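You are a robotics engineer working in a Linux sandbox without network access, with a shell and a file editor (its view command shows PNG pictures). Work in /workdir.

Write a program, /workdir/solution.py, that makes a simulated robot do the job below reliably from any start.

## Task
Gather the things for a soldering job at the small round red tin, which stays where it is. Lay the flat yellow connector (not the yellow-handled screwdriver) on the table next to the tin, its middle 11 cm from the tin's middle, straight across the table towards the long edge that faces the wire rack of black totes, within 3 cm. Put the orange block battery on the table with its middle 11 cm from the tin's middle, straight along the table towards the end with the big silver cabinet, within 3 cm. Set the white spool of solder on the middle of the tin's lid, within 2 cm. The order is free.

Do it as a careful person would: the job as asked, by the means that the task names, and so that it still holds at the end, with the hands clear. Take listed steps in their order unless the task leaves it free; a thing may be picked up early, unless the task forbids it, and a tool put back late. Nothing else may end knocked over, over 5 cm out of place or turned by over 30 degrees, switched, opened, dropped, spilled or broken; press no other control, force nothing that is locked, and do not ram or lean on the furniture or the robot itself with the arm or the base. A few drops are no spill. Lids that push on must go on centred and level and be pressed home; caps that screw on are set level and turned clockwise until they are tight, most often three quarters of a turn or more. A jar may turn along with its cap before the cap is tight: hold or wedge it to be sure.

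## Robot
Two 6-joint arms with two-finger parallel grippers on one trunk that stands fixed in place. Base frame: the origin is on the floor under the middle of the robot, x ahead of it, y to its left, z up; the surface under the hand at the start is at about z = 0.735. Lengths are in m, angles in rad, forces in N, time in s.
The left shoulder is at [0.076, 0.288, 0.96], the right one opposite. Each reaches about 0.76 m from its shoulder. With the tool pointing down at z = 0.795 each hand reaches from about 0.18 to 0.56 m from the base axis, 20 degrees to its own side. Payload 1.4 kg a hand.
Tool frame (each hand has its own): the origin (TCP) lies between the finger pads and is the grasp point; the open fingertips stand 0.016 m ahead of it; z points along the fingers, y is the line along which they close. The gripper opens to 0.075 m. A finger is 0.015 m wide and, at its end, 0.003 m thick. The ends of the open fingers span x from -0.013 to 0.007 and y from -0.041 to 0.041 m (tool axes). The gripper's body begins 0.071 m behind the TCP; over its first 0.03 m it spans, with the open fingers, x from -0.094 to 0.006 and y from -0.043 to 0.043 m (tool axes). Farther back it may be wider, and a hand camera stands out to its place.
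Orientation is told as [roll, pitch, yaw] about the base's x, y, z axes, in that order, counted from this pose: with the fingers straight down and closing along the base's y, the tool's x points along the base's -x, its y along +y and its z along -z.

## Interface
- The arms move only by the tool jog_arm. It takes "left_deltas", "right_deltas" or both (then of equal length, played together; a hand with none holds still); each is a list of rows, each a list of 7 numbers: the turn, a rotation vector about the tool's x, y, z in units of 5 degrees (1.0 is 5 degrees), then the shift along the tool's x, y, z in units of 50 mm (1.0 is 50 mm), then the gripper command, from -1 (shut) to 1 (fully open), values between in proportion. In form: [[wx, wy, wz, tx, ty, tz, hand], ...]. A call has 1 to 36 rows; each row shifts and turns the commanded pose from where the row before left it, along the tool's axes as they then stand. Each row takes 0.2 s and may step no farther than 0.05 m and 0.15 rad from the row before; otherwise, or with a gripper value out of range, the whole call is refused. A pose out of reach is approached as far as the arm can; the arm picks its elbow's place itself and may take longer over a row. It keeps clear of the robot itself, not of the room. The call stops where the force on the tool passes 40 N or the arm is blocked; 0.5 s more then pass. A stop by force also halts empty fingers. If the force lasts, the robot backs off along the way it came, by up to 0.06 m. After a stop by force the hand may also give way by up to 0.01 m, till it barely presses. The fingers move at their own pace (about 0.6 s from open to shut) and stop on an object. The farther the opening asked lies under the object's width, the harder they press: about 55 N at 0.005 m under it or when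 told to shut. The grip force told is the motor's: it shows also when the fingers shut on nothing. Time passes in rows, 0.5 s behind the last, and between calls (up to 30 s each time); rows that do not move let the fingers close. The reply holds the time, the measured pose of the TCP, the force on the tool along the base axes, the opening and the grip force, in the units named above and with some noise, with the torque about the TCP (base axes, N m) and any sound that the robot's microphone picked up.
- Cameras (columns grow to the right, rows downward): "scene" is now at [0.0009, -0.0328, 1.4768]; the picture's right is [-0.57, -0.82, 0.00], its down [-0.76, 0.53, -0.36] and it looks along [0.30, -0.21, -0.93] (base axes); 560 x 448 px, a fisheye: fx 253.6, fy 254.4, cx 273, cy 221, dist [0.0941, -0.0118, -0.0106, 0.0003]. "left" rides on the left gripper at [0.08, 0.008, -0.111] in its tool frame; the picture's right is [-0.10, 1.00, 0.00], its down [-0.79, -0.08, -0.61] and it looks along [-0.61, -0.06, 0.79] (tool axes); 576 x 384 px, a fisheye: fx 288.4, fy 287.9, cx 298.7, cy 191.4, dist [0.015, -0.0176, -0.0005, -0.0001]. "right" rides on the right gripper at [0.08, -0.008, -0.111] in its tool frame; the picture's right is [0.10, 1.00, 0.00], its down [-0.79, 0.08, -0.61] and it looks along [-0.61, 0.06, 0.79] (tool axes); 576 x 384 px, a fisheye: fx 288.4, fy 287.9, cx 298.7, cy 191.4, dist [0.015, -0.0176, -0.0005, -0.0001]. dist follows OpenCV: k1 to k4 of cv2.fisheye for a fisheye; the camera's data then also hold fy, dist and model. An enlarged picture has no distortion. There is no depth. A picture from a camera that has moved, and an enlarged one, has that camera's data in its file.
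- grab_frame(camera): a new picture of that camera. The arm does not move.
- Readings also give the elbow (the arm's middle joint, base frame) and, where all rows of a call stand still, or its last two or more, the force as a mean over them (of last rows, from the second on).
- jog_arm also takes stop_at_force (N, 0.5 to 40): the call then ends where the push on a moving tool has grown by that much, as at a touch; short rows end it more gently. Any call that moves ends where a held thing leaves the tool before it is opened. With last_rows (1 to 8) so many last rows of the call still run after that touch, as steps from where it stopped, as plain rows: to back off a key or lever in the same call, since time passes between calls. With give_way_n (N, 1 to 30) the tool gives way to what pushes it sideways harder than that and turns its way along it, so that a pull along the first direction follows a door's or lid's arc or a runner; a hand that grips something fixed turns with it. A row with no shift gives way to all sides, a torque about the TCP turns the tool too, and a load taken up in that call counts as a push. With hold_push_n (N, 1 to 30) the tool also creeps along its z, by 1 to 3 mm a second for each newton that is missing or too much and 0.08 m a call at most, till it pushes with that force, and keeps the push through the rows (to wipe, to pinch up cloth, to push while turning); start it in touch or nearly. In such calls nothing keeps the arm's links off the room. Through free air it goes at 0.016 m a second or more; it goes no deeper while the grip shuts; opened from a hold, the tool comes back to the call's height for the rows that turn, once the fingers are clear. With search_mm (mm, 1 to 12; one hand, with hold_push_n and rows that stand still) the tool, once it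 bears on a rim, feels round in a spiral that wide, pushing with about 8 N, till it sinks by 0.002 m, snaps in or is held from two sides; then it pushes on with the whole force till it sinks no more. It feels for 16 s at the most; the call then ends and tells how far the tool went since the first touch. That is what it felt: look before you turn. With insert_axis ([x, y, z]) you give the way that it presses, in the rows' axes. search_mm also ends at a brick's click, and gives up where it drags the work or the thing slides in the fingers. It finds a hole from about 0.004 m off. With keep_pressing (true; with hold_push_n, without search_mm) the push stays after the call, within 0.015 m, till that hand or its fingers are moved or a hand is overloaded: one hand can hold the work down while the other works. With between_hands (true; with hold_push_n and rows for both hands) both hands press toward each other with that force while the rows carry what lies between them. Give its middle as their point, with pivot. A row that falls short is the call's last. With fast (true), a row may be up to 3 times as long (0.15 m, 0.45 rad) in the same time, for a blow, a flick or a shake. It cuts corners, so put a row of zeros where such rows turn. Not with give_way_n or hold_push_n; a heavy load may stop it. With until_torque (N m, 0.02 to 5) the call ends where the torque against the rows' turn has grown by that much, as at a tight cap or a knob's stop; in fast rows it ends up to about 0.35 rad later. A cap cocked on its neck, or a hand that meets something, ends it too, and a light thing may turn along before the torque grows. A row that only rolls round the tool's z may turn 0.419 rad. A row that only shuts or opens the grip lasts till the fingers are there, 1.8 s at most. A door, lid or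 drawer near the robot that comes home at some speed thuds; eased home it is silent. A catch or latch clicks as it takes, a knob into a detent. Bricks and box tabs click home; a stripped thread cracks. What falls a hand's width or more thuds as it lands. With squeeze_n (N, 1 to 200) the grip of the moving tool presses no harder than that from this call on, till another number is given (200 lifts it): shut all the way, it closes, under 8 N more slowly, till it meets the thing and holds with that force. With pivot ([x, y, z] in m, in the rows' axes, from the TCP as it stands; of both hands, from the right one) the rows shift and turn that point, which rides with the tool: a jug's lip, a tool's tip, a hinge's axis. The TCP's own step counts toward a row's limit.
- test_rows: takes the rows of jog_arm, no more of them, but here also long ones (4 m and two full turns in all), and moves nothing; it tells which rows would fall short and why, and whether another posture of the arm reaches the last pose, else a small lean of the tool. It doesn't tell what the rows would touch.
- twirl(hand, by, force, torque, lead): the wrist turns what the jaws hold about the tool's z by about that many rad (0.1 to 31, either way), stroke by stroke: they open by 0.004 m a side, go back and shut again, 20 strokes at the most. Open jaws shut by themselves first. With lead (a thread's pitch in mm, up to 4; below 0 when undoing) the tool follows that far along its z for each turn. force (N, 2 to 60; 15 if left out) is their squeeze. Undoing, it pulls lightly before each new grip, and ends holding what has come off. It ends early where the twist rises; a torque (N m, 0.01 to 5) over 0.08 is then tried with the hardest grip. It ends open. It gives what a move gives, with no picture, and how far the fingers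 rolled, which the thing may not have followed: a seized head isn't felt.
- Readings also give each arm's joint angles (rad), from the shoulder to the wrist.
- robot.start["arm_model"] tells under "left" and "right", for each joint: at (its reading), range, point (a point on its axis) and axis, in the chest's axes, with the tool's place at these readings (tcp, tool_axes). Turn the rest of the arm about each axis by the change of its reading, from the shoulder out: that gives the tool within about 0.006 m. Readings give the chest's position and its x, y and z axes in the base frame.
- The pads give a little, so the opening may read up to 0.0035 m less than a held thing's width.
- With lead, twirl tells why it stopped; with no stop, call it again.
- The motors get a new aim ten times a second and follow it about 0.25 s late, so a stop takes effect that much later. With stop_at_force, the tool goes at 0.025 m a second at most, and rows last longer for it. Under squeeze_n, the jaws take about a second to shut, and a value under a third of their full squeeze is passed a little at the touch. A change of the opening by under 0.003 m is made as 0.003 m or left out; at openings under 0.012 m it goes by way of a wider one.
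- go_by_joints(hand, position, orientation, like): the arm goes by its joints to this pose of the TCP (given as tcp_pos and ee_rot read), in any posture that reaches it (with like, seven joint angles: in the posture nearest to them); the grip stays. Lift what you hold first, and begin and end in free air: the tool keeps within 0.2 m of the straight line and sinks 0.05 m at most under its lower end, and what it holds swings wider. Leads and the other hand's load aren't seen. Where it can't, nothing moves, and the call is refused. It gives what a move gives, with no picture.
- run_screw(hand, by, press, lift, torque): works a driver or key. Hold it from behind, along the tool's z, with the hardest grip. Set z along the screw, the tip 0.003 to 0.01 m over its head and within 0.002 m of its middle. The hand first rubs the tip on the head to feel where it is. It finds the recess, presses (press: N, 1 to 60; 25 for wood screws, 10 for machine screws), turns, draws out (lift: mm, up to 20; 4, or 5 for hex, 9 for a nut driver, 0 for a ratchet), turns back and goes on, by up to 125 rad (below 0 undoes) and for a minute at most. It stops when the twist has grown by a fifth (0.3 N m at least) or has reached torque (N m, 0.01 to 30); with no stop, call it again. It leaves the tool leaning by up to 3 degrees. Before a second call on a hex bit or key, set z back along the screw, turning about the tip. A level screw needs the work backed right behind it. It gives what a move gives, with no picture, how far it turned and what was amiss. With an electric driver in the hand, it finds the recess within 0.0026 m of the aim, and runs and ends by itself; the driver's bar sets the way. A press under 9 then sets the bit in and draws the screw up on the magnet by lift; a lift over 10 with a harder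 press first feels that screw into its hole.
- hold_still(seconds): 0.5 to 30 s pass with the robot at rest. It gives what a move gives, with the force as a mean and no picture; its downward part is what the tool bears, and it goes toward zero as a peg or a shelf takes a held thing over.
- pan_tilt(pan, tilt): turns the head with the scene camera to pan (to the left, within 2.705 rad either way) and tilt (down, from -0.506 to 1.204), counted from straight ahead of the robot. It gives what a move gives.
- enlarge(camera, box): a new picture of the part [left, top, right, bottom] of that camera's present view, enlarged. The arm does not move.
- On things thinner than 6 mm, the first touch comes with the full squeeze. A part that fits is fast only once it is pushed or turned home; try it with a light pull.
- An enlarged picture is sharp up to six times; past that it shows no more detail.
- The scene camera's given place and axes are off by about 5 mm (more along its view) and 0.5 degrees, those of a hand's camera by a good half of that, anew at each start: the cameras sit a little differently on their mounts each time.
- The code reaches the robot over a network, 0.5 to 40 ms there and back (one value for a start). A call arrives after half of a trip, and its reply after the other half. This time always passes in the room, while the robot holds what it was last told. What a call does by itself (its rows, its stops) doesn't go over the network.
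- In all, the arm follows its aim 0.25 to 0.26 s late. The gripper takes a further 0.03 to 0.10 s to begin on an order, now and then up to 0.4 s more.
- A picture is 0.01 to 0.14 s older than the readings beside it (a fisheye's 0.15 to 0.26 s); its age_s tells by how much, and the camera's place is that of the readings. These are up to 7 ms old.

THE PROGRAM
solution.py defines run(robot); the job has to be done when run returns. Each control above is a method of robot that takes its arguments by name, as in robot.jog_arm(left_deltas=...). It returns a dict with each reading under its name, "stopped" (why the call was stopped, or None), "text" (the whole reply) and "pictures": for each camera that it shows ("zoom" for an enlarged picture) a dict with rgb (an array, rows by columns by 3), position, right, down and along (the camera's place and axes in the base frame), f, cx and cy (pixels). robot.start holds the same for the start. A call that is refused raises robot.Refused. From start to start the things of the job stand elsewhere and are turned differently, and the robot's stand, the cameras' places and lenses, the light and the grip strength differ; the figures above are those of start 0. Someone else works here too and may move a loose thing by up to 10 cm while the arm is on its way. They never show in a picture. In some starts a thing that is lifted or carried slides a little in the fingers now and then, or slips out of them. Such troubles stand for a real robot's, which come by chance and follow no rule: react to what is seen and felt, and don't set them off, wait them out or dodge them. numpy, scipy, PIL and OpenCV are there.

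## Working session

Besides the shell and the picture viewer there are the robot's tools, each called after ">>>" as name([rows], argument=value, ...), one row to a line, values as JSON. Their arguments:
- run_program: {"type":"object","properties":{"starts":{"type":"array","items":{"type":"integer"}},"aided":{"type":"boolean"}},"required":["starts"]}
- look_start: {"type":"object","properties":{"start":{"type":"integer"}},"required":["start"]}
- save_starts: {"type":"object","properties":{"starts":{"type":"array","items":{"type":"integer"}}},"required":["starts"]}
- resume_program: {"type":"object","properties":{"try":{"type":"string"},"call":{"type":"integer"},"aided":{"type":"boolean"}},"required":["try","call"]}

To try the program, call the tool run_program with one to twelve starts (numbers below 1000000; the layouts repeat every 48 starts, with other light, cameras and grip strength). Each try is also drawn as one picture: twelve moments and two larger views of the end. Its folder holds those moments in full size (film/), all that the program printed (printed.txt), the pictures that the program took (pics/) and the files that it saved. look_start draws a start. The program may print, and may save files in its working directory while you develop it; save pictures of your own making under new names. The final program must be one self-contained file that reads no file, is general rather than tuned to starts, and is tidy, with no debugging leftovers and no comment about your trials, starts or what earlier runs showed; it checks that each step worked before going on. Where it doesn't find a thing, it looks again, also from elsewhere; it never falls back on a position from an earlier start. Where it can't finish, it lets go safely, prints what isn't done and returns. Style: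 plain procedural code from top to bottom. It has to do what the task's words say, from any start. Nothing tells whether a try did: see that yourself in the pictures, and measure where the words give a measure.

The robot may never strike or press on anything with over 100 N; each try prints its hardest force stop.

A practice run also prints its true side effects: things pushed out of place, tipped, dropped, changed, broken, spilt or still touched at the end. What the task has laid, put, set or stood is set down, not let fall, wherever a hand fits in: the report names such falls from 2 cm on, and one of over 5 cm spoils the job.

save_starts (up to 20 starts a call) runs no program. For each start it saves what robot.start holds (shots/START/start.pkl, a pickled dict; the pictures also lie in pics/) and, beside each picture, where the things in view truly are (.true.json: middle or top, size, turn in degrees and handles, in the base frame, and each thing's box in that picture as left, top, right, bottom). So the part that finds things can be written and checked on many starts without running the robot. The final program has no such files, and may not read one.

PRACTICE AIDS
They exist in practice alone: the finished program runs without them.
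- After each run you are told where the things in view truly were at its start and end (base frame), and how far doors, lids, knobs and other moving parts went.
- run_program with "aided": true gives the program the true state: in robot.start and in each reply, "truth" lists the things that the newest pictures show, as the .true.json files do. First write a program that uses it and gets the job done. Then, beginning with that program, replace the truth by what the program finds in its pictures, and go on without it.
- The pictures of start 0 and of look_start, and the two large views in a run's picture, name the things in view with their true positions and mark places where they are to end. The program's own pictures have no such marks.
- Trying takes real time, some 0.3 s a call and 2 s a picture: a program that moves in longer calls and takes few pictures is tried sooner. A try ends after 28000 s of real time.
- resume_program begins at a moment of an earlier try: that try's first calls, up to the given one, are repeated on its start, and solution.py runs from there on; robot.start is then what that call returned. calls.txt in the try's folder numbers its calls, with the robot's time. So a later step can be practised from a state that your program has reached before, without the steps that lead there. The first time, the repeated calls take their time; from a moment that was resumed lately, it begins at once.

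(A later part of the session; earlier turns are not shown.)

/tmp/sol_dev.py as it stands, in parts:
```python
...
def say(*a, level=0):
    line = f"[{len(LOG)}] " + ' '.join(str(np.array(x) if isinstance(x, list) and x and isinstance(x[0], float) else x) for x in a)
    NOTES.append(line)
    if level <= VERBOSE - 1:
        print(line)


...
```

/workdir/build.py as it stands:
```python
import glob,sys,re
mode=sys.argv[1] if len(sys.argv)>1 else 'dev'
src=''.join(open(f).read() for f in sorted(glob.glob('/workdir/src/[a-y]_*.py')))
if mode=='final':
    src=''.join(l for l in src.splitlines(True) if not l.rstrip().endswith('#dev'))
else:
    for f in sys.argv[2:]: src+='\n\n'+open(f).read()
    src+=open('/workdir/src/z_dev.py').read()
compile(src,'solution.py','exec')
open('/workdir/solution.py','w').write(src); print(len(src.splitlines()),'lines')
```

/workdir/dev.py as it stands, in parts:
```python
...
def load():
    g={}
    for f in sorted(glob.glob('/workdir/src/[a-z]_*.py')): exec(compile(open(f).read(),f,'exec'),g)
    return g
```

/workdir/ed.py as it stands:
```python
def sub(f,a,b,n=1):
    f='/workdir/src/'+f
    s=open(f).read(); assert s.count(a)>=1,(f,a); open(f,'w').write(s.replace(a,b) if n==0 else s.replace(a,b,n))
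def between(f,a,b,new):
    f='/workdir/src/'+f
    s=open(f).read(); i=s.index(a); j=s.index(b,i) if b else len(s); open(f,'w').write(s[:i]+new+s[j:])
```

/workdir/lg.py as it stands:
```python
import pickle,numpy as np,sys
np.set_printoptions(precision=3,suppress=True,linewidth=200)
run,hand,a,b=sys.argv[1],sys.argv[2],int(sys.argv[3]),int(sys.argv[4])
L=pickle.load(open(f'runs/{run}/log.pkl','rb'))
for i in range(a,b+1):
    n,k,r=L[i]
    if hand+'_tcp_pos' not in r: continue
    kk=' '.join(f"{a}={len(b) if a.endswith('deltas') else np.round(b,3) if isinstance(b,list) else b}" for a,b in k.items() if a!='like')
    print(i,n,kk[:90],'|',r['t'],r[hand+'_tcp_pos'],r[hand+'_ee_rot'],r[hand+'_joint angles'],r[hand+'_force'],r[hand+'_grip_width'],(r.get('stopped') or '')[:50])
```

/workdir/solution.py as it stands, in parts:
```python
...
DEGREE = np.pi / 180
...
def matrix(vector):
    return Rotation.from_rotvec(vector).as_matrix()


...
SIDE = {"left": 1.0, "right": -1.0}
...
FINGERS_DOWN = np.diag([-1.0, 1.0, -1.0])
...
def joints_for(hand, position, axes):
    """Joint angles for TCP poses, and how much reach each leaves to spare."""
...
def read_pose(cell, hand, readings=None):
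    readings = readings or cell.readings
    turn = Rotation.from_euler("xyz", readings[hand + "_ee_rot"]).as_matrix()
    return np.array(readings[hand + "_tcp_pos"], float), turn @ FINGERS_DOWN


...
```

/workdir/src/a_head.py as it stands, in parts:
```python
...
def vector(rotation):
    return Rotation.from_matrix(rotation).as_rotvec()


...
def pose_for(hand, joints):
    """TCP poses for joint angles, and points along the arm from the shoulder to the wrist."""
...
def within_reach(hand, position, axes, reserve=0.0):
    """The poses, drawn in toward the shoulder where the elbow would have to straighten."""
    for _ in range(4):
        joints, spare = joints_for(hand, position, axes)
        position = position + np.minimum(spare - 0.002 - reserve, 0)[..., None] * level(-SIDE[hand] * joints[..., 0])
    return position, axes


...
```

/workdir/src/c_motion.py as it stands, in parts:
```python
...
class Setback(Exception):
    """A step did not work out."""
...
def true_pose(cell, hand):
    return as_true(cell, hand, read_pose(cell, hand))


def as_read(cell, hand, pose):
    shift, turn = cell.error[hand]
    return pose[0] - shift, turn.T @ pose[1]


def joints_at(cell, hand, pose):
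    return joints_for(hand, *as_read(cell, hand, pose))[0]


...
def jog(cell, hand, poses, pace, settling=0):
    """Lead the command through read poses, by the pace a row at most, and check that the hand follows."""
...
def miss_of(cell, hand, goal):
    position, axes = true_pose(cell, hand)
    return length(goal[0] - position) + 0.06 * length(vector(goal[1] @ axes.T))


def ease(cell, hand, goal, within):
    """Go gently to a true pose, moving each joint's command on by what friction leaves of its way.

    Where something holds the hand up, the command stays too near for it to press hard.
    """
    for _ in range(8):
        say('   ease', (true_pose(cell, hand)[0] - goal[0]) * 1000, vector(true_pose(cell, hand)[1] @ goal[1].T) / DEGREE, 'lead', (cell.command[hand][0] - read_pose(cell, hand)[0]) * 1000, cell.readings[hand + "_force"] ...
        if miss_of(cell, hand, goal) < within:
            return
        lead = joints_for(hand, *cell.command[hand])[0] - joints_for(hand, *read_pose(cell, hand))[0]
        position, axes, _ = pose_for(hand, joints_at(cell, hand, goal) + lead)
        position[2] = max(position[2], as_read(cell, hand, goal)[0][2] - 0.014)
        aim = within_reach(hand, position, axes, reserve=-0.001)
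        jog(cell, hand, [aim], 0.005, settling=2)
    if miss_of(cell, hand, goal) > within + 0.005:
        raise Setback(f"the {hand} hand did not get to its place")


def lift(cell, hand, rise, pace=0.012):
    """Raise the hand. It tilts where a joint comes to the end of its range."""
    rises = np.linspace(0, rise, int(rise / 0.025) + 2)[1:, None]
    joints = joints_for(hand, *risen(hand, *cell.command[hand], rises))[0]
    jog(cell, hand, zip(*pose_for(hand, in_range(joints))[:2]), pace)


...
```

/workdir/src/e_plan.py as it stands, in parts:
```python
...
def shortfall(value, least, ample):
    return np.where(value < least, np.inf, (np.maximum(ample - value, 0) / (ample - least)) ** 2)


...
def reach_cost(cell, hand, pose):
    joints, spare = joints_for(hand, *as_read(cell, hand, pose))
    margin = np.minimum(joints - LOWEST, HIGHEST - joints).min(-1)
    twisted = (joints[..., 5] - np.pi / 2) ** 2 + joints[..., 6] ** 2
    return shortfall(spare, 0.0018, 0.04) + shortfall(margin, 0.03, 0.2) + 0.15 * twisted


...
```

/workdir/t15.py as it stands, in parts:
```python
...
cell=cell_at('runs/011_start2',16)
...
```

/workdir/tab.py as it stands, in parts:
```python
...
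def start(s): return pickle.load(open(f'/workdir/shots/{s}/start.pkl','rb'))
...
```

```bash
cd /workdir && sed -n 118,140p runs/027_start54/notes.txt | cut -c1-170; python lg.py 027_start54 right 147 167 | cut -c1-200; sed -n 358,386p runs/027_start54/notes.txt | cut -c1-170
```

```text
[146] plan connector right cost 14.6 (place 0.9) [677.4 -36.6 755.7] head 12 tilt 48 bank 10 pad [-27.8  -0.    8. ] open 54 gaps [ 2.9  5.8 20.1] spare 4 -> [ 503.6 -109
[149]   saw connector (0.59, 'colour', array([-3.4, -1.8,  1.4, -0.3, -0.6, -0.1,  0.7,  0.4, -0.3]))
[149]   saw connector (0.59, 'colour', array([-2.9, -1.8,  1.5, -0.3, -0.5, -0.1,  0.6,  0.4, -0.4]))
[149]   error [-8.1 10.8 15. ] [ 2.9 -3.6  2. ]
[150]    ease [-54.9 -21.7  71.6] [-3.8  8.2 -0. ] lead [-0.8 -1.1 -3.6] [-10.1  -3.4  -0.3]
[151]    ease [-1.7  0.3  0.5] [0.  0.3 0.1] lead [ 0.4 -1.8 -4.7] [0.8 0.6 0.7]
[153]   saw connector (0.51, 'colour', array([-8.8, -2.1,  1.8,  0.6,  0.5,  0.1,  2. ,  0.5, -1. ]))
[153]   saw connector (0.53, 'colour', array([-8.8, -2.1,  1.8,  0.6,  0.5,  0.1,  2. ,  0.5, -1. ]))
[153]   error [-16.9   8.6  16.8] [ 3.4 -3.1  2.2]
[153]    ease [-25.5  -8.2  30.4] [-1.2  5.5  1.3] lead [ 0.4 -1.7 -4.6] [1.  0.4 1.8]
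[154]    ease [-2.3 -1.6 -9.8] [-0.3  1.2  0.3] lead [ 2.4 -0.3  5. ] [ 8.3  4.3 -1.6]
[155]    ease [-1.5 -1.5  1.3] [ 0.1 -0.3  0.1] lead [3.5 1.1 3.7] [-7.8 -2.6 -0.6]
[155]    ease [-15.7  -6.6  19. ] [-1.1  3.1  0.1] lead [3.5 1.1 3.7] [-7.8 -2.6 -0.6]
[156]    ease [-1.4 -1.1 -6.1] [-0.1  0.5 -0.2] lead [4.2 1.9 9.9] [ 7.8  4.4 -3.9]
[157]    ease [3.  1.  5.8] [ 0.2 -0.6 -0.4] lead [1.1 0.9 4.2] [ 5.6  2.1 -2.4]
[158]    ease [10.3  5.4 28. ] [ 1.7 -3.3  0.2] lead [ -9.2  -4.6 -23.8] [-13.3  -4.9   5.2]
[159]    ease [-3.2 -1.6 -6.2] [-0.4  0.7  0.2] lead [-7.3 -3.6 -7.8] [1.5 0.9 0.1]
[160]    ease [-4.  -2.  -5.7] [-0.6  1.4 -0.1] lead [-3.3 -1.6 -2.1] [6.7 3.7 0.4]
[161]    ease [-0.9 -1.   7.8] [ 0.1 -0.   0.1] lead [ -2.5  -0.7 -10. ] [-11.6  -5.1   2.7]
[162]    ease [-10.5  -4.4 -27.5] [-1.2  2.9  0.2] lead [ 7.6  3.5 17.5] [ 7.3  3.6 -5. ]
[163] SETBACK the right hand did not get to its place
[165] STOP right stopped in row 12 (right hand): the arm was blocked; the commanded pose is now the measured one [-6.3 -2.2 -6.5] [ 1.9  2.  20.5]
[173] find scene spool [ 225.2 -163.7  750.5] yaw -2  err [11.2 14.3] trueyaw 102.0 1.0
147 hold_still seconds=0.5 | 232.6 [0.5909, -0.0842, 0.8582] [0.077, -0.463, 0.086] [0.382, 1.065, 0.0, 0.73, 0.881, 1.628, 0.265] [-2.5, -1.6, 0.8] 0.075 
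149 jog_arm right_deltas=1 | 233.8 [0.5909, -0.0841, 0.8581] [0.077, -0.463, 0.089] [0.382, 1.066, 0.0, 0.726, 0.885, 1.625, 0.262] [-10.1, -3.4, -0.3] 0.054 
150 jog_arm right_deltas=21 | 238.6 [0.6441, -0.0621, 0.787] [0.136, -0.607, 0.063] [0.382, 1.304, 0.0, 0.595, 0.625, 1.62, 0.26] [0.8, 0.6, 0.7] 0.054 
151 hold_still seconds=0.5 | 239.6 [0.6441, -0.0622, 0.7869] [0.136, -0.607, 0.063] [0.382, 1.304, 0.0, 0.595, 0.625, 1.62, 0.26] [1.0, 0.4, 1.8] 0.054 
153 jog_arm right_deltas=11 | 242.9 [0.6673, -0.0556, 0.7467] [0.146, -0.684, 0.044] [0.384, 1.468, 0.0, 0.457, 0.524, 1.642, 0.262] [8.3, 4.3, -1.6] 0.054 
154 jog_arm right_deltas=5 | 244.5 [0.6681, -0.0555, 0.7578] [0.152, -0.71, 0.037] [0.384, 1.393, 0.0, 0.578, 0.452, 1.648, 0.262] [-7.8, -2.6, -0.6] 0.054 
155 jog_arm right_deltas=9 | 246.8 [0.6824, -0.05, 0.7327] [0.171, -0.756, 0.021] [0.386, 1.548, 0.0, 0.386, 0.442, 1.653, 0.264] [7.8, 4.4, -3.9] 0.054 
156 jog_arm right_deltas=4 | 248.2 [0.6868, -0.0479, 0.7446] [0.176, -0.777, 0.016] [0.387, 1.536, 0.0, 0.372, 0.445, 1.658, 0.264] [5.6, 2.1, -2.4] 0.054 
157 jog_arm right_deltas=4 | 249.5 [0.6941, -0.0435, 0.7668] [0.211, -0.825, 0.002] [0.386, 1.454, 0.0, 0.487, 0.358, 1.646, 0.258] [-13.3, -4.9, 5.2] 0.054 
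158 jog_arm right_deltas=7 | 251.5 [0.6806, -0.0505, 0.7326] [0.166, -0.752, 0.032] [0.386, 1.524, 0.0, 0.431, 0.422, 1.649, 0.257] [1.5, 0.9, 0.1] 0.054 
159 jog_arm right_deltas=4 | 252.8 [0.6798, -0.0509, 0.7331] [0.16, -0.741, 0.031] [0.386, 1.546, 0.0, 0.377, 0.466, 1.651, 0.26] [6.7, 3.7, 0.4] 0.054 
160 jog_arm right_deltas=5 | 254.4 [0.6829, -0.0499, 0.7466] [0.175, -0.766, 0.024] [0.386, 1.48, 0.0, 0.473, 0.408, 1.649, 0.258] [-11.6, -5.1, 2.7] 0.054 
161 jog_arm right_deltas=5 | 255.9 [0.6733, -0.0533, 0.7113] [0.149, -0.714, 0.042] [0.386, 1.59, 0.0, 0.361, 0.468, 1.649, 0.258] [7.3, 3.6, -5.0] 0.054 
162 jog_arm right_deltas=8 | 258.1 [0.6901, -0.0462, 0.7579] [0.188, -0.801, 0.01] [0.387, 1.48, 0.0, 0.452, 0.394, 1.656, 0.26] [-4.8, -3.0, 0.3] 0.054 
163 jog_arm right_deltas=8 | 260.2 [0.6769, -0.0524, 0.8278] [0.187, -0.796, 0.013] [0.386, 1.229, 0.0, 0.679, 0.426, 1.655, 0.258] [-7.3, -2.8, -2.7] 0.054 
164 jog_arm right_deltas=12 | 263.7 [0.5129, -0.1198, 1.0995] [0.169, -0.761, 0.035] [0.382, 0.374, 0.0, 1.047, 0.948, 1.644, 0.25] [-6.3, -2.2, -6.5] 0.075 stopped in row 12 (right hand): the arm was
165 go_by_joints hand=right position=[ 0.513 -0.12   1.1  ] orientation=[ 0.169 -0.761  0.035] | 264.5 [0.5086, -0.1217, 1.0861] [0.152, -0.728, 0.045] [0.382, 0.372, 0.0, 1.086, 0.946, 1.646, 0.25] [
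166 jog_arm right_deltas=4 | 265.8 [0.4943, -0.1261, 1.1148] [0.162, -0.752, 0.042] [0.384, 0.326, 0.0, 1.042, 1.011, 1.644, 0.248] [-4.7, -2.2, -6.7] 0.075 
167 jog_arm right_deltas=1 | 266.6 [0.4943, -0.1259, 1.1153] [0.164, -0.752, 0.042] [0.384, 0.326, 0.0, 1.04, 1.012, 1.644, 0.248] [-0.6, 0.0, -3.0] 0.075 
[373] plan connector right cost 15.6 (place 1.0) [688.6 -39.  755.3] head 12 tilt 51 bank 10 pad [-16.6   0.    8. ] open 54 gaps [ 4.8 17.1 12.5] spare 3 -> [ 511.8 -102
[376]   saw connector (0.83, 'colour', array([-5.2, -1.5,  0.2, -0.4, -1. , -0. ,  1.1,  0.4, -0. ]))
[376]   saw connector (0.89, 'colour', array([-5.1, -1. ,  0.1, -0.5, -1. , -0.1,  0.9,  0.4, -0.1]))
[376]   error [-9.6 11.  14. ] [ 3.  -4.2  2. ]
[377]    ease [-55.1 -19.6  69.9] [-4.1  8.5 -0.4] lead [-0.5 -1.  -3.9] [-0.1  0.   1.1]
[378]    ease [-0.8 -0.1  1.9] [-0.1  0.1  0.1] lead [-0.1 -1.2 -6.2] [-4.8 -1.9  0.9]
[380]   saw connector (0.37, 'colour', array([-1. ,  0.1, -1.3,  0.3,  0.1, -0.1,  0.2, -0. ,  0.7]))
[380]   saw connector (0.4, 'colour', array([-1. ,  0.1, -1.3,  0.3,  0.1, -0.1,  0.2, -0. ,  0.7]))
[380]   unseen connector hidden
[380]    ease [-23.7  -8.7  29.5] [-1.9  5.   0.1] lead [-0.2 -1.1 -6.4] [-0.9  0.7  1.6]
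[381]    ease [2.4 0.4 3. ] [ 0.5 -0.6  0. ] lead [-2.9 -1.7 -9.5] [4.4 2.1 1. ]
[382]    ease [ 0.3  0.3 -0.1] [ 0.1 -0.2  0.1] lead [-3.2 -2.1 -9.3] [-2.2 -1.1  0.9]
[382]    ease [-14.   -4.9  16.6] [-1.2  3.3  0.1] lead [-3.2 -2.1 -9.3] [-2.2 -1.1  0.9]
[383]    ease [-15.3  -6.1 -35.4] [-1.8  4.2  0.1] lead [11.7  3.8 25.8] [ 7.4  3.4 -4.9]
[384]    ease [11.2  4.8 31.5] [ 1.5 -3.8  0. ] lead [-1.5 -1.8 -4.8] [-7.5 -3.6  1.4]
[385]    ease [-14.3  -6.2 -30.7] [-1.8  3.8  0.3] lead [12.5  4.3 26. ] [ 8.2  3.7 -5.6]
[386]    ease [ 7.6  2.5 20.6] [ 0.9 -2.4 -0.1] lead [3.5 1.2 6.3] [-0.8  0.7  0.4]
[387]    ease [-2.8 -1.  -9.8] [-0.5  0.8  0.1] lead [ 6.3  2.2 15.9] [ 8.6  3.2 -4.1]
[388]    ease [12.2  4.7 33.5] [ 1.7 -4.2 -0. ] lead [ -6.2  -2.6 -17.5] [-13.   -5.1   2.5]
[389]    ease [-2.5 -1.9 -9.8] [-0.2  0.7 -0.2] lead [-5.3 -1.4 -4.2] [ 8.8  4.2 -2.8]
[392]   saw connector
[392]   unseen connector hidden
[392]    ease [-1.9 -0.6  5. ] [-0.1  0.6 -0.1] lead [-3.4 -0.8 -9.3] [-5.2 -1.6  1.6]
[393]    ease [-2.6  0.3 -6.3] [-0.3  0.7  0.2] lead [-1.  -1.2 -3. ] [ 6.2  2.5 -2.6]
[394]    ease [ -8.6  -3.7 -21.9] [-1.   2.6  0. ] lead [ 7.7  2.5 18.8] [ 6.4  2.4 -3.4]
[395]    ease [12.6  5.1 44.2] [ 1.9 -4.3 -0.1] lead [ -5.9  -3.  -25. ] [-15.2  -4.7   4. ]
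[396] STOP right stopped in row 3 (right hand): the force on the tool passed its limit at 40 N (the readings are from after the stop); the commanded pose is now the measu
[397] SETBACK stopped in row 3 (right hand): the force on the tool passed its limit at 40 N (the readings are from after the stop); the commanded pose is now the measured
[404] find scene spool [420.6 -85.7 809.5] yaw 2  err [ 6.6 15.3] trueyaw 101.0 0.98
```

```bash
cd /workdir && python - <<'E'
import pickle
L=pickle.load(open('runs/027_start54/log.pkl','rb'))
rows=L[382][1]['right_deltas']
import numpy as np; print(np.round(rows,3))
open('solution.py','w').write(f'''
import numpy as np, time
rows={rows[:-2]}
def run(robot):
    r=robot.jog_arm(right_deltas=rows); print(r['t'], r['right_tcp_pos'], r['right_joint angles'])
    z=[]
    for _ in range(30):
        p=robot.enlarge(camera='right', box=[250,150,350,250])['pictures']['zoom']; z.append((round(p['position'][2]*1000,1))); time.sleep(0.1)
    print(*z)
    r=robot.hold_still(seconds=0.5); print(r['t'], r['right_tcp_pos'], r['right_joint angles'])
''')
E
```

```text
[[-0.031 -0.152  0.002  0.003  0.002  0.098  0.44 ]
 [-0.031 -0.152  0.002  0.004  0.002  0.098  0.44 ]
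 [-0.03  -0.148  0.002  0.006  0.001  0.095  0.44 ]
 [-0.028 -0.135  0.002  0.006  0.001  0.086  0.44 ]
 [-0.021 -0.104  0.001  0.006  0.001  0.066  0.44 ]
 [ 0.     0.     0.     0.     0.     0.     0.44 ]
 [ 0.     0.     0.     0.     0.     0.     0.44 ]]
```

>>> resume_program(try="027_start54", call=381)

```text
start 54: the program ran to its end; ended at 608 s after 32 calls; force stops 0; side effects: none; picture: runs/028_start54/film.png
truly, at the start (base frame, m): thermocouple connector middle [0.713, -0.055, 0.746], turned -104.0 degrees; work table top [0.59, -0.2, 0.735], turned -90.0 degrees; block battery middle [0.372, 0.074, 0.759], turned 117.0 degrees; solder spool middle [0.214, -0.178, 0.75], turned 102.0 degrees; flux tin lid middle [0.41, -0.1, 0.788], turned -90.0 degrees; flux tin middle [0.41, -0.1, 0.763], turned -90.0 degrees; rubber grommet middle [0.379, 0.275, 0.738], turned -90.0 degrees; splice connector middle [0.325, 0.32, 0.74], turned -70.0 degrees; motor connector middle [0.525, -0.314, 0.745], turned -90.0 degrees; data plug middle [0.526, 0.235, 0.739], turned -90.0 degrees; usb cable middle [0.461, 0.325, 0.737]; power adapter middle [0.606, 0.052, 0.749], turned 60.0 degrees; stepper motor middle [0.63, -0.055, 0.764], turned -80.0 degrees; usb plug middle [0.658, 0.11, 0.738], turned -80.0 degrees; laptop lid middle [0.408, 0.467, 0.871], turned to 107.0 degrees (shut 0.0, open 135.0); blower rotor middle [0.225, 0.442, 1.144], turned to 0.0 degrees (shut 0.0, open 360.0)
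truly, at the end (base frame, m): thermocouple connector middle [0.713, -0.055, 0.746], turned -104.0 degrees; work table top [0.59, -0.2, 0.735], turned -90.0 degrees; block battery middle [0.413, -0.21, 0.759], turned 120.0 degrees; solder spool middle [0.414, -0.101, 0.81], turned 101.0 degrees; flux tin lid middle [0.41, -0.1, 0.788], turned -90.0 degrees; stepper motor middle [0.617, -0.072, 0.764], turned -72.0 degrees; power adapter middle [0.606, 0.052, 0.749], turned 60.0 degrees; usb plug middle [0.658, 0.11, 0.738], turned -80.0 degrees; flux tin middle [0.41, -0.1, 0.763], turned -90.0 degrees; motor connector middle [0.525, -0.314, 0.745], turned -90.0 degrees; screwdriver middle [0.639, -0.403, 0.747], turned -160.0 degrees; blower rotor middle [0.225, 0.442, 1.144], turned to 0.0 degrees (shut 0.0, open 360.0); rubber grommet middle [0.379, 0.275, 0.738], turned -90.0 degrees; usb cable middle [0.461, 0.325, 0.737]
truly, parts that move: laptop lid turns from 0 (shut) to 135 (open) degrees: 107 at the start, 107 to 107 on the way, 107 at the end; blower rotor turns from 0 (shut) to 360 (open) degrees: 0 at the start, 0 to 0 on the way, 0 at the end; carton lid turns from 0 (shut) to 150 (open) degrees: -0 at the start, -0 to -0 on the way, -0 at the end
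603.0 [0.6832, -0.0563, 0.7214] [0.37, 1.569, 0.0, 0.384, 0.424, 1.623, 0.239]
745.1 737.7 737.8 740.3 741.1 740.7 740.7 740.6 740.7 740.6 742.7 745.5 748.4 748.2 748.2 748.2 748.2 748.2 748.2 748.2 748.2 748.2 748.2 748.2 748.2 748.2 748.2 748.2 748.2 748.2
608.5 [0.6934, -0.0524, 0.7302] [0.37, 1.567, 0.0, 0.382, 0.375, 1.625, 0.239]
```

```bash
cd /workdir && python - <<'E'
import pickle
L=pickle.load(open('runs/027_start54/log.pkl','rb'))
rows=L[382][1]['right_deltas']
open('solution.py','w').write(f'''
import numpy as np, time
rows=np.array({rows[:-2]})
def run(robot):
    print(robot.start['right_tcp_pos'], robot.start['right_joint angles'])
    for row in np.repeat(rows*[.5,.5,.5,.5,.5,.5,1],2,0):
        r=robot.jog_arm(right_deltas=[row.tolist()]); print(r['t'], r['right_tcp_pos'], r['right_joint angles'][1:5], r['right_force'])
    for _ in range(4):
        r=robot.hold_still(seconds=0.5); print(r['t'], r['right_tcp_pos'], r['right_joint angles'][1:5], r['right_force'])
    robot.grab_frame(camera='right')
''')
E
python - <<'E'
import pickle
exec(''.join(open(f'/workdir/src/{f}.py').read() for f in ('a_head','c_motion')))
np.set_printoptions(precision=4,suppress=True,linewidth=200)
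L=pickle.load(open('/workdir/runs/027_start54/log.pkl','rb')); cell=SimpleNamespace(readings=L[0][2]); cmd={h:read_pose(cell,h) for h in SIDE}
for i,(n,k,r) in enumerate(L[:383]):
    if n=='go_by_joints': cmd[k['hand']]=np.array(k['position']),Rotation.from_euler('xyz',k['orientation']).as_matrix()@FINGERS_DOWN
    if n=='jog_arm':
        h=[a for a in k if a.endswith('deltas')][0]; rows=k[h]; h=h[:-7]; p,R=cmd[h]
        for w in rows:
            p=p+R@np.array(w[3:6])*.05; R=R@matrix(np.array(w[:3])*5*DEGREE)
            if i>=381: print(i,p,joints_for(h,p,R))
        cmd[h]=p,R
E
```

```text
381 [ 0.6754 -0.059   0.7486] (array([0.3706, 1.4512, 0.    , 0.5005, 0.4578, 1.623 , 0.2401]), np.float64(0.004363927122111644))
381 [ 0.6754 -0.059   0.7486] (array([0.3706, 1.4512, 0.    , 0.5005, 0.4578, 1.623 , 0.2401]), np.float64(0.004363927122111644))
381 [ 0.6754 -0.059   0.7486] (array([0.3706, 1.4512, 0.    , 0.5005, 0.4578, 1.623 , 0.2401]), np.float64(0.004363927122111644))
382 [ 0.6784 -0.0579  0.7449] (array([0.3706, 1.4686, 0.    , 0.4868, 0.4405, 1.6235, 0.2396]), np.float64(0.003916626565805603))
382 [ 0.6814 -0.0569  0.7411] (array([0.3705, 1.4878, 0.    , 0.4694, 0.4251, 1.6239, 0.239 ]), np.float64(0.00338567167617454))
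382 [ 0.6843 -0.0559  0.7375] (array([0.3705, 1.5088, 0.    , 0.448 , 0.4122, 1.6244, 0.2385]), np.float64(0.002784511646091281))
382 [ 0.687  -0.055   0.7342] (array([0.3705, 1.5304, 0.    , 0.4236, 0.4032, 1.6248, 0.2379]), np.float64(0.002167793702241405))
382 [ 0.689  -0.0543  0.7317] (array([0.3705, 1.5493, 0.    , 0.4   , 0.3986, 1.6251, 0.2375]), np.float64(0.0016464896053699496))
382 [ 0.689  -0.0543  0.7317] (array([0.3705, 1.5493, 0.    , 0.4   , 0.3986, 1.6251, 0.2375]), np.float64(0.0016464896053699496))
382 [ 0.689  -0.0543  0.7317] (array([0.3705, 1.5493, 0.    , 0.4   , 0.3986, 1.6251, 0.2375]), np.float64(0.0016464896053699496))
```

>>> resume_program(try="027_start54", call=381)

```text
start 54: the program ran to its end; ended at 613 s after 15 calls; force stops 0; side effects: none; picture: runs/029_start54/film.png
truly, at the start (base frame, m): thermocouple connector middle [0.713, -0.055, 0.746], turned -104.0 degrees; work table top [0.59, -0.2, 0.735], turned -90.0 degrees; block battery middle [0.372, 0.074, 0.759], turned 117.0 degrees; solder spool middle [0.214, -0.178, 0.75], turned 102.0 degrees; flux tin lid middle [0.41, -0.1, 0.788], turned -90.0 degrees; flux tin middle [0.41, -0.1, 0.763], turned -90.0 degrees; rubber grommet middle [0.379, 0.275, 0.738], turned -90.0 degrees; splice connector middle [0.325, 0.32, 0.74], turned -70.0 degrees; motor connector middle [0.525, -0.314, 0.745], turned -90.0 degrees; data plug middle [0.526, 0.235, 0.739], turned -90.0 degrees; usb cable middle [0.461, 0.325, 0.737]; power adapter middle [0.606, 0.052, 0.749], turned 60.0 degrees; stepper motor middle [0.63, -0.055, 0.764], turned -80.0 degrees; usb plug middle [0.658, 0.11, 0.738], turned -80.0 degrees; laptop lid middle [0.408,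 0.467, 0.871], turned to 107.0 degrees (shut 0.0, open 135.0); blower rotor middle [0.225, 0.442, 1.144], turned to 0.0 degrees (shut 0.0, open 360.0)
truly, at the end (base frame, m): work table top [0.59, -0.2, 0.735], turned -90.0 degrees; block battery middle [0.413, -0.21, 0.759], turned 120.0 degrees; solder spool middle [0.414, -0.101, 0.81], turned 101.0 degrees; stepper motor middle [0.617, -0.072, 0.764], turned -72.0 degrees; power adapter middle [0.606, 0.052, 0.749], turned 60.0 degrees; flux tin middle [0.41, -0.1, 0.763], turned -90.0 degrees; screwdriver middle [0.639, -0.403, 0.747], turned -160.0 degrees; blower rotor middle [0.225, 0.442, 1.144], turned to 0.0 degrees (shut 0.0, open 360.0); usb cable middle [0.461, 0.325, 0.737]
truly, parts that move: laptop lid turns from 0 (shut) to 135 (open) degrees: 107 at the start, 107 to 107 on the way, 107 at the end; blower rotor turns from 0 (shut) to 360 (open) degrees: 0 at the start, 0 to 0 on the way, 0 at the end
[0.6784, -0.0568, 0.7579] [0.372, 1.428, 0.0, 0.524, 0.436, 1.625, 0.244]
602.1 [0.6724, -0.0591, 0.7404] [1.482, 0.0, 0.461, 0.485] [4.5, 1.5, 0.3]
602.9 [0.682, -0.0564, 0.7507] [1.47, 0.0, 0.469, 0.442] [2.5, 1.2, 1.3]
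603.6 [0.6822, -0.0569, 0.7489] [1.464, 0.0, 0.49, 0.422] [4.1, 1.9, -0.9]
604.4 [0.6777, -0.0578, 0.7342] [1.522, 0.0, 0.415, 0.471] [8.8, 3.7, -2.7]
605.1 [0.6864, -0.0545, 0.7483] [1.475, 0.0, 0.482, 0.396] [-11.3, -4.5, 2.9]
605.9 [0.6844, -0.0549, 0.7395] [1.511, 0.0, 0.436, 0.421] [2.2, 0.4, 0.6]
606.7 [0.6843, -0.0555, 0.7311] [1.531, 0.0, 0.429, 0.41] [2.0, 2.8, 3.4]
607.5 [0.6814, -0.0566, 0.7248] [1.562, 0.0, 0.38, 0.447] [5.3, 1.2, -2.5]
608.2 [0.6841, -0.0543, 0.7274] [1.553, 0.0, 0.394, 0.421] [-3.1, -1.9, 1.3]
609.0 [0.6891, -0.0536, 0.7353] [1.525, 0.0, 0.438, 0.379] [-5.4, -2.0, 0.7]
610.0 [0.6934, -0.0521, 0.7458] [1.513, 0.0, 0.435, 0.375] [-10.3, -3.3, 3.4]
611.1 [0.6935, -0.0521, 0.7458] [1.513, 0.0, 0.433, 0.375] [-9.8, -3.9, 2.1]
612.1 [0.6935, -0.0522, 0.7458] [1.513, 0.0, 0.433, 0.375] [-8.9, -3.1, 1.8]
613.1 [0.6935, -0.0522, 0.7458] [1.513, 0.0, 0.433, 0.375] [-9.1, -3.8, 2.8]
```

```bash
cd /workdir && python - <<'E'
from ed import *
between('c_motion.py','def ease(','def lift(','''def ease(cell, hand, goal, within):
    """Go gently to a true pose, then move each joint's command on by what friction leaves of its way.

    The corrections are small, as large ones set the arm swinging, and they never press the hand down hard.
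    """
    for attempt in range(11):
        say('   ease', (true_pose(cell, hand)[0] - goal[0]) * 1000, vector(true_pose(cell, hand)[1] @ goal[1].T) / DEGREE, 'lead', (cell.command[hand][0] - read_pose(cell, hand)[0]) * 1000, cell.readings[hand + "_force"], level=2)  #dev
        miss = miss_of(cell, hand, goal)
        if miss < within + 0.0005 * attempt:
            return
        part, lower = (min(0.007 / miss, 1), 0.014) if attempt else (1, 0.005)
        way = joints_at(cell, hand, goal) - joints_for(hand, *read_pose(cell, hand))[0]
        position, axes, _ = pose_for(hand, joints_for(hand, *cell.command[hand])[0] + part * way)
        position[2] = max(position[2], as_read(cell, hand, goal)[0][2] - lower)
        jog(cell, hand, [within_reach(hand, position, axes, reserve=-0.0005)], 0.005, settling=3)
    raise Setback(f"the {hand} hand did not get to its place")


''')
sub('e_plan.py','''    return shortfall(spare, 0.0018, 0.04) + shortfall(margin, 0.03, 0.2) + 0.15 * twisted''',
'''    return shortfall(spare, 0.0018, 0.04) + shortfall(spare, 0.0018, 0.008) + shortfall(margin, 0.03, 0.2) + 0.15 * twisted''')
E
python build.py dev
```

```text
1682 lines
```

>>> run_program(starts=[54,102,124,100])

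```text
start 54: the program ran to its end; ended at 969 s after 654 calls; force stops 2, the hardest at 40 N; side effects: none; picture: runs/030_start54/film.png
truly, at the start (base frame, m): thermocouple connector middle [0.713, -0.055, 0.746], turned -104.0 degrees; work table top [0.59, -0.2, 0.735], turned -90.0 degrees; block battery middle [0.372, 0.074, 0.759], turned 117.0 degrees; solder spool middle [0.214, -0.178, 0.75], turned 102.0 degrees; flux tin lid middle [0.41, -0.1, 0.788], turned -90.0 degrees; flux tin middle [0.41, -0.1, 0.763], turned -90.0 degrees; rubber grommet middle [0.379, 0.275, 0.738], turned -90.0 degrees; splice connector middle [0.325, 0.32, 0.74], turned -70.0 degrees; motor connector middle [0.525, -0.314, 0.745], turned -90.0 degrees; data plug middle [0.526, 0.235, 0.739], turned -90.0 degrees; usb cable middle [0.461, 0.325, 0.737]; power adapter middle [0.606, 0.052, 0.749], turned 60.0 degrees; stepper motor middle [0.63, -0.055, 0.764], turned -80.0 degrees; usb plug middle [0.658, 0.11, 0.738], turned -80.0 degrees; laptop lid middle [0.408, 0.467, 0.871], turned to 107.0 degrees (shut 0.0, open 135.0); blower rotor middle [0.225, 0.442, 1.144], turned to 0.0 degrees (shut 0.0, open 360.0)
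truly, at the end (base frame, m): thermocouple connector middle [0.516, -0.105, 0.746], turned -158.0 degrees; work table top [0.59, -0.2, 0.735], turned -90.0 degrees; block battery middle [0.416, -0.208, 0.759], turned 120.0 degrees; solder spool middle [0.407, -0.093, 0.81], turned 94.0 degrees; flux tin lid middle [0.41, -0.1, 0.788], turned -90.0 degrees; blower rotor middle [0.225, 0.442, 1.144], turned to 0.0 degrees (shut 0.0, open 360.0)
truly, parts that move: laptop lid turns from 0 (shut) to 135 (open) degrees: 107 at the start, 107 to 107 on the way, 107 at the end; blower rotor turns from 0 (shut) to 360 (open) degrees: 0 at the start, 0 to 0 on the way, 0 at the end; carton lid turns from 0 (shut) to 150 (open) degrees: -0 at the start, -0 to -0 on the way, -0 at the end
Setback: the right hand did not get to its place.
Setback: stopped in row 4 (right hand): the arm was blocked; the commanded pose is now the measured one.
Setback: there is no room to grip the connector.
Setback: there is no room to grip the connector.
Setback: the right hand did not follow.
Setback: the right hand did not follow.
Setback: stopped in row 3 (right hand): the force on the tool passed its limit at 40 N (the readings are from after the stop); the commanded pose is now the measured one.
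Setback: stopped in row 4 (right hand): the arm was blocked; the commanded pose is now the measured one.
The connector, the battery and the spool are in place.

start 102: the simulator could not run this start; take another

start 124: the program ran to its end; ended at 326 s after 212 calls; force stops 0; side effects: none; picture: runs/030_start124/film.png
truly, at the start (base frame, m): thermocouple connector middle [0.712, -0.041, 0.746], turned -104.0 degrees; work table top [0.59, -0.2, 0.735], turned -90.0 degrees; block battery middle [0.494, 0.051, 0.759], turned 32.0 degrees; solder spool middle [0.274, -0.194, 0.75], turned 74.0 degrees; flux tin lid middle [0.41, -0.1, 0.788], turned -90.0 degrees; flux tin middle [0.41, -0.1, 0.763], turned -90.0 degrees; rubber grommet middle [0.379, 0.275, 0.738], turned -90.0 degrees; splice connector middle [0.325, 0.32, 0.74], turned -70.0 degrees; data plug middle [0.526, 0.235, 0.739], turned -90.0 degrees; motor connector middle [0.525, -0.314, 0.745], turned -90.0 degrees; power adapter middle [0.606, 0.052, 0.749], turned 60.0 degrees; usb cable middle [0.461, 0.325, 0.737]; stepper motor middle [0.63, -0.055, 0.764], turned -80.0 degrees; usb plug middle [0.658, 0.11, 0.738], turned -80.0 degrees
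truly, at the end (base frame, m): thermocouple connector middle [0.53, -0.096, 0.746], turned -17.0 degrees; work table top [0.59, -0.2, 0.735], turned -90.0 degrees; block battery middle [0.414, -0.211, 0.759], turned 32.0 degrees; solder spool middle [0.411, -0.098, 0.81], turned 79.0 degrees; flux tin lid middle [0.41, -0.1, 0.788], turned -90.0 degrees; blower rotor middle [0.225, 0.442, 1.144], turned to 0.0 degrees (shut 0.0, open 360.0)
truly, parts that move: blower rotor turns from 0 (shut) to 360 (open) degrees: 0 at the start, 0 to 0 on the way, 0 at the end; laptop lid turns from 0 (shut) to 135 (open) degrees: 107 at the start, 107 to 107 on the way, 107 at the end; carton lid turns from 0 (shut) to 150 (open) degrees: -0 at the start, -0 to -0 on the way, -0 at the end
The connector, the battery and the spool are in place.

start 100: the program ran to its end; ended at 327 s after 215 calls; force stops 0; side effects: none; picture: runs/030_start100/film.png
truly, at the start (base frame, m): thermocouple connector middle [0.72, -0.038, 0.746], turned -104.0 degrees; work table top [0.59, -0.2, 0.735], turned -90.0 degrees; block battery middle [0.378, 0.054, 0.759], turned -69.0 degrees; solder spool middle [0.31, -0.133, 0.75], turned -164.0 degrees; flux tin lid middle [0.41, -0.1, 0.788], turned -90.0 degrees; blower rotor middle [0.225, 0.442, 1.144], turned to 0.0 degrees (shut 0.0, open 360.0); laptop lid middle [0.408, 0.467, 0.871], turned to 107.0 degrees (shut 0.0, open 135.0); blower stand middle [0.187, 0.489, 0.948], turned -90.0 degrees; blower lead middle [0.097, 0.567, 1.007]; flux tin middle [0.41, -0.1, 0.763], turned -90.0 degrees; motor connector middle [0.525, -0.314, 0.745], turned -90.0 degrees; splice connector middle [0.325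, 0.32, 0.74], turned -70.0 degrees; inline regulator middle [0.097, 0.567, 0.863], turned -90.0 degrees; rubber grommet middle [0.379, 0.275, 0.738], turned -90.0 degrees; usb cable middle [0.461, 0.325, 0.737]; usb plug middle [0.416, 0.594, 0.738], turned 80.0 degrees
truly, at the end (base frame, m): thermocouple connector middle [0.528, -0.095, 0.746], turned -29.0 degrees; work table top [0.59, -0.2, 0.735], turned -90.0 degrees; block battery middle [0.415, -0.21, 0.759], turned -70.0 degrees; solder spool middle [0.415, -0.097, 0.81], turned -162.0 degrees; flux tin lid middle [0.41, -0.1, 0.788], turned -90.0 degrees; blower rotor middle [0.225, 0.442, 1.144], turned to 0.0 degrees (shut 0.0, open 360.0)
truly, parts that move: blower rotor turns from 0 (shut) to 360 (open) degrees: 0 at the start, 0 to 0 on the way, 0 at the end; laptop lid turns from 0 (shut) to 135 (open) degrees: 107 at the start, 107 to 107 on the way, 107 at the end; carton lid turns from 0 (shut) to 150 (open) degrees: -0 at the start, -0 to -0 on the way, -0 at the end
The connector, the battery and the spool are in place.
```

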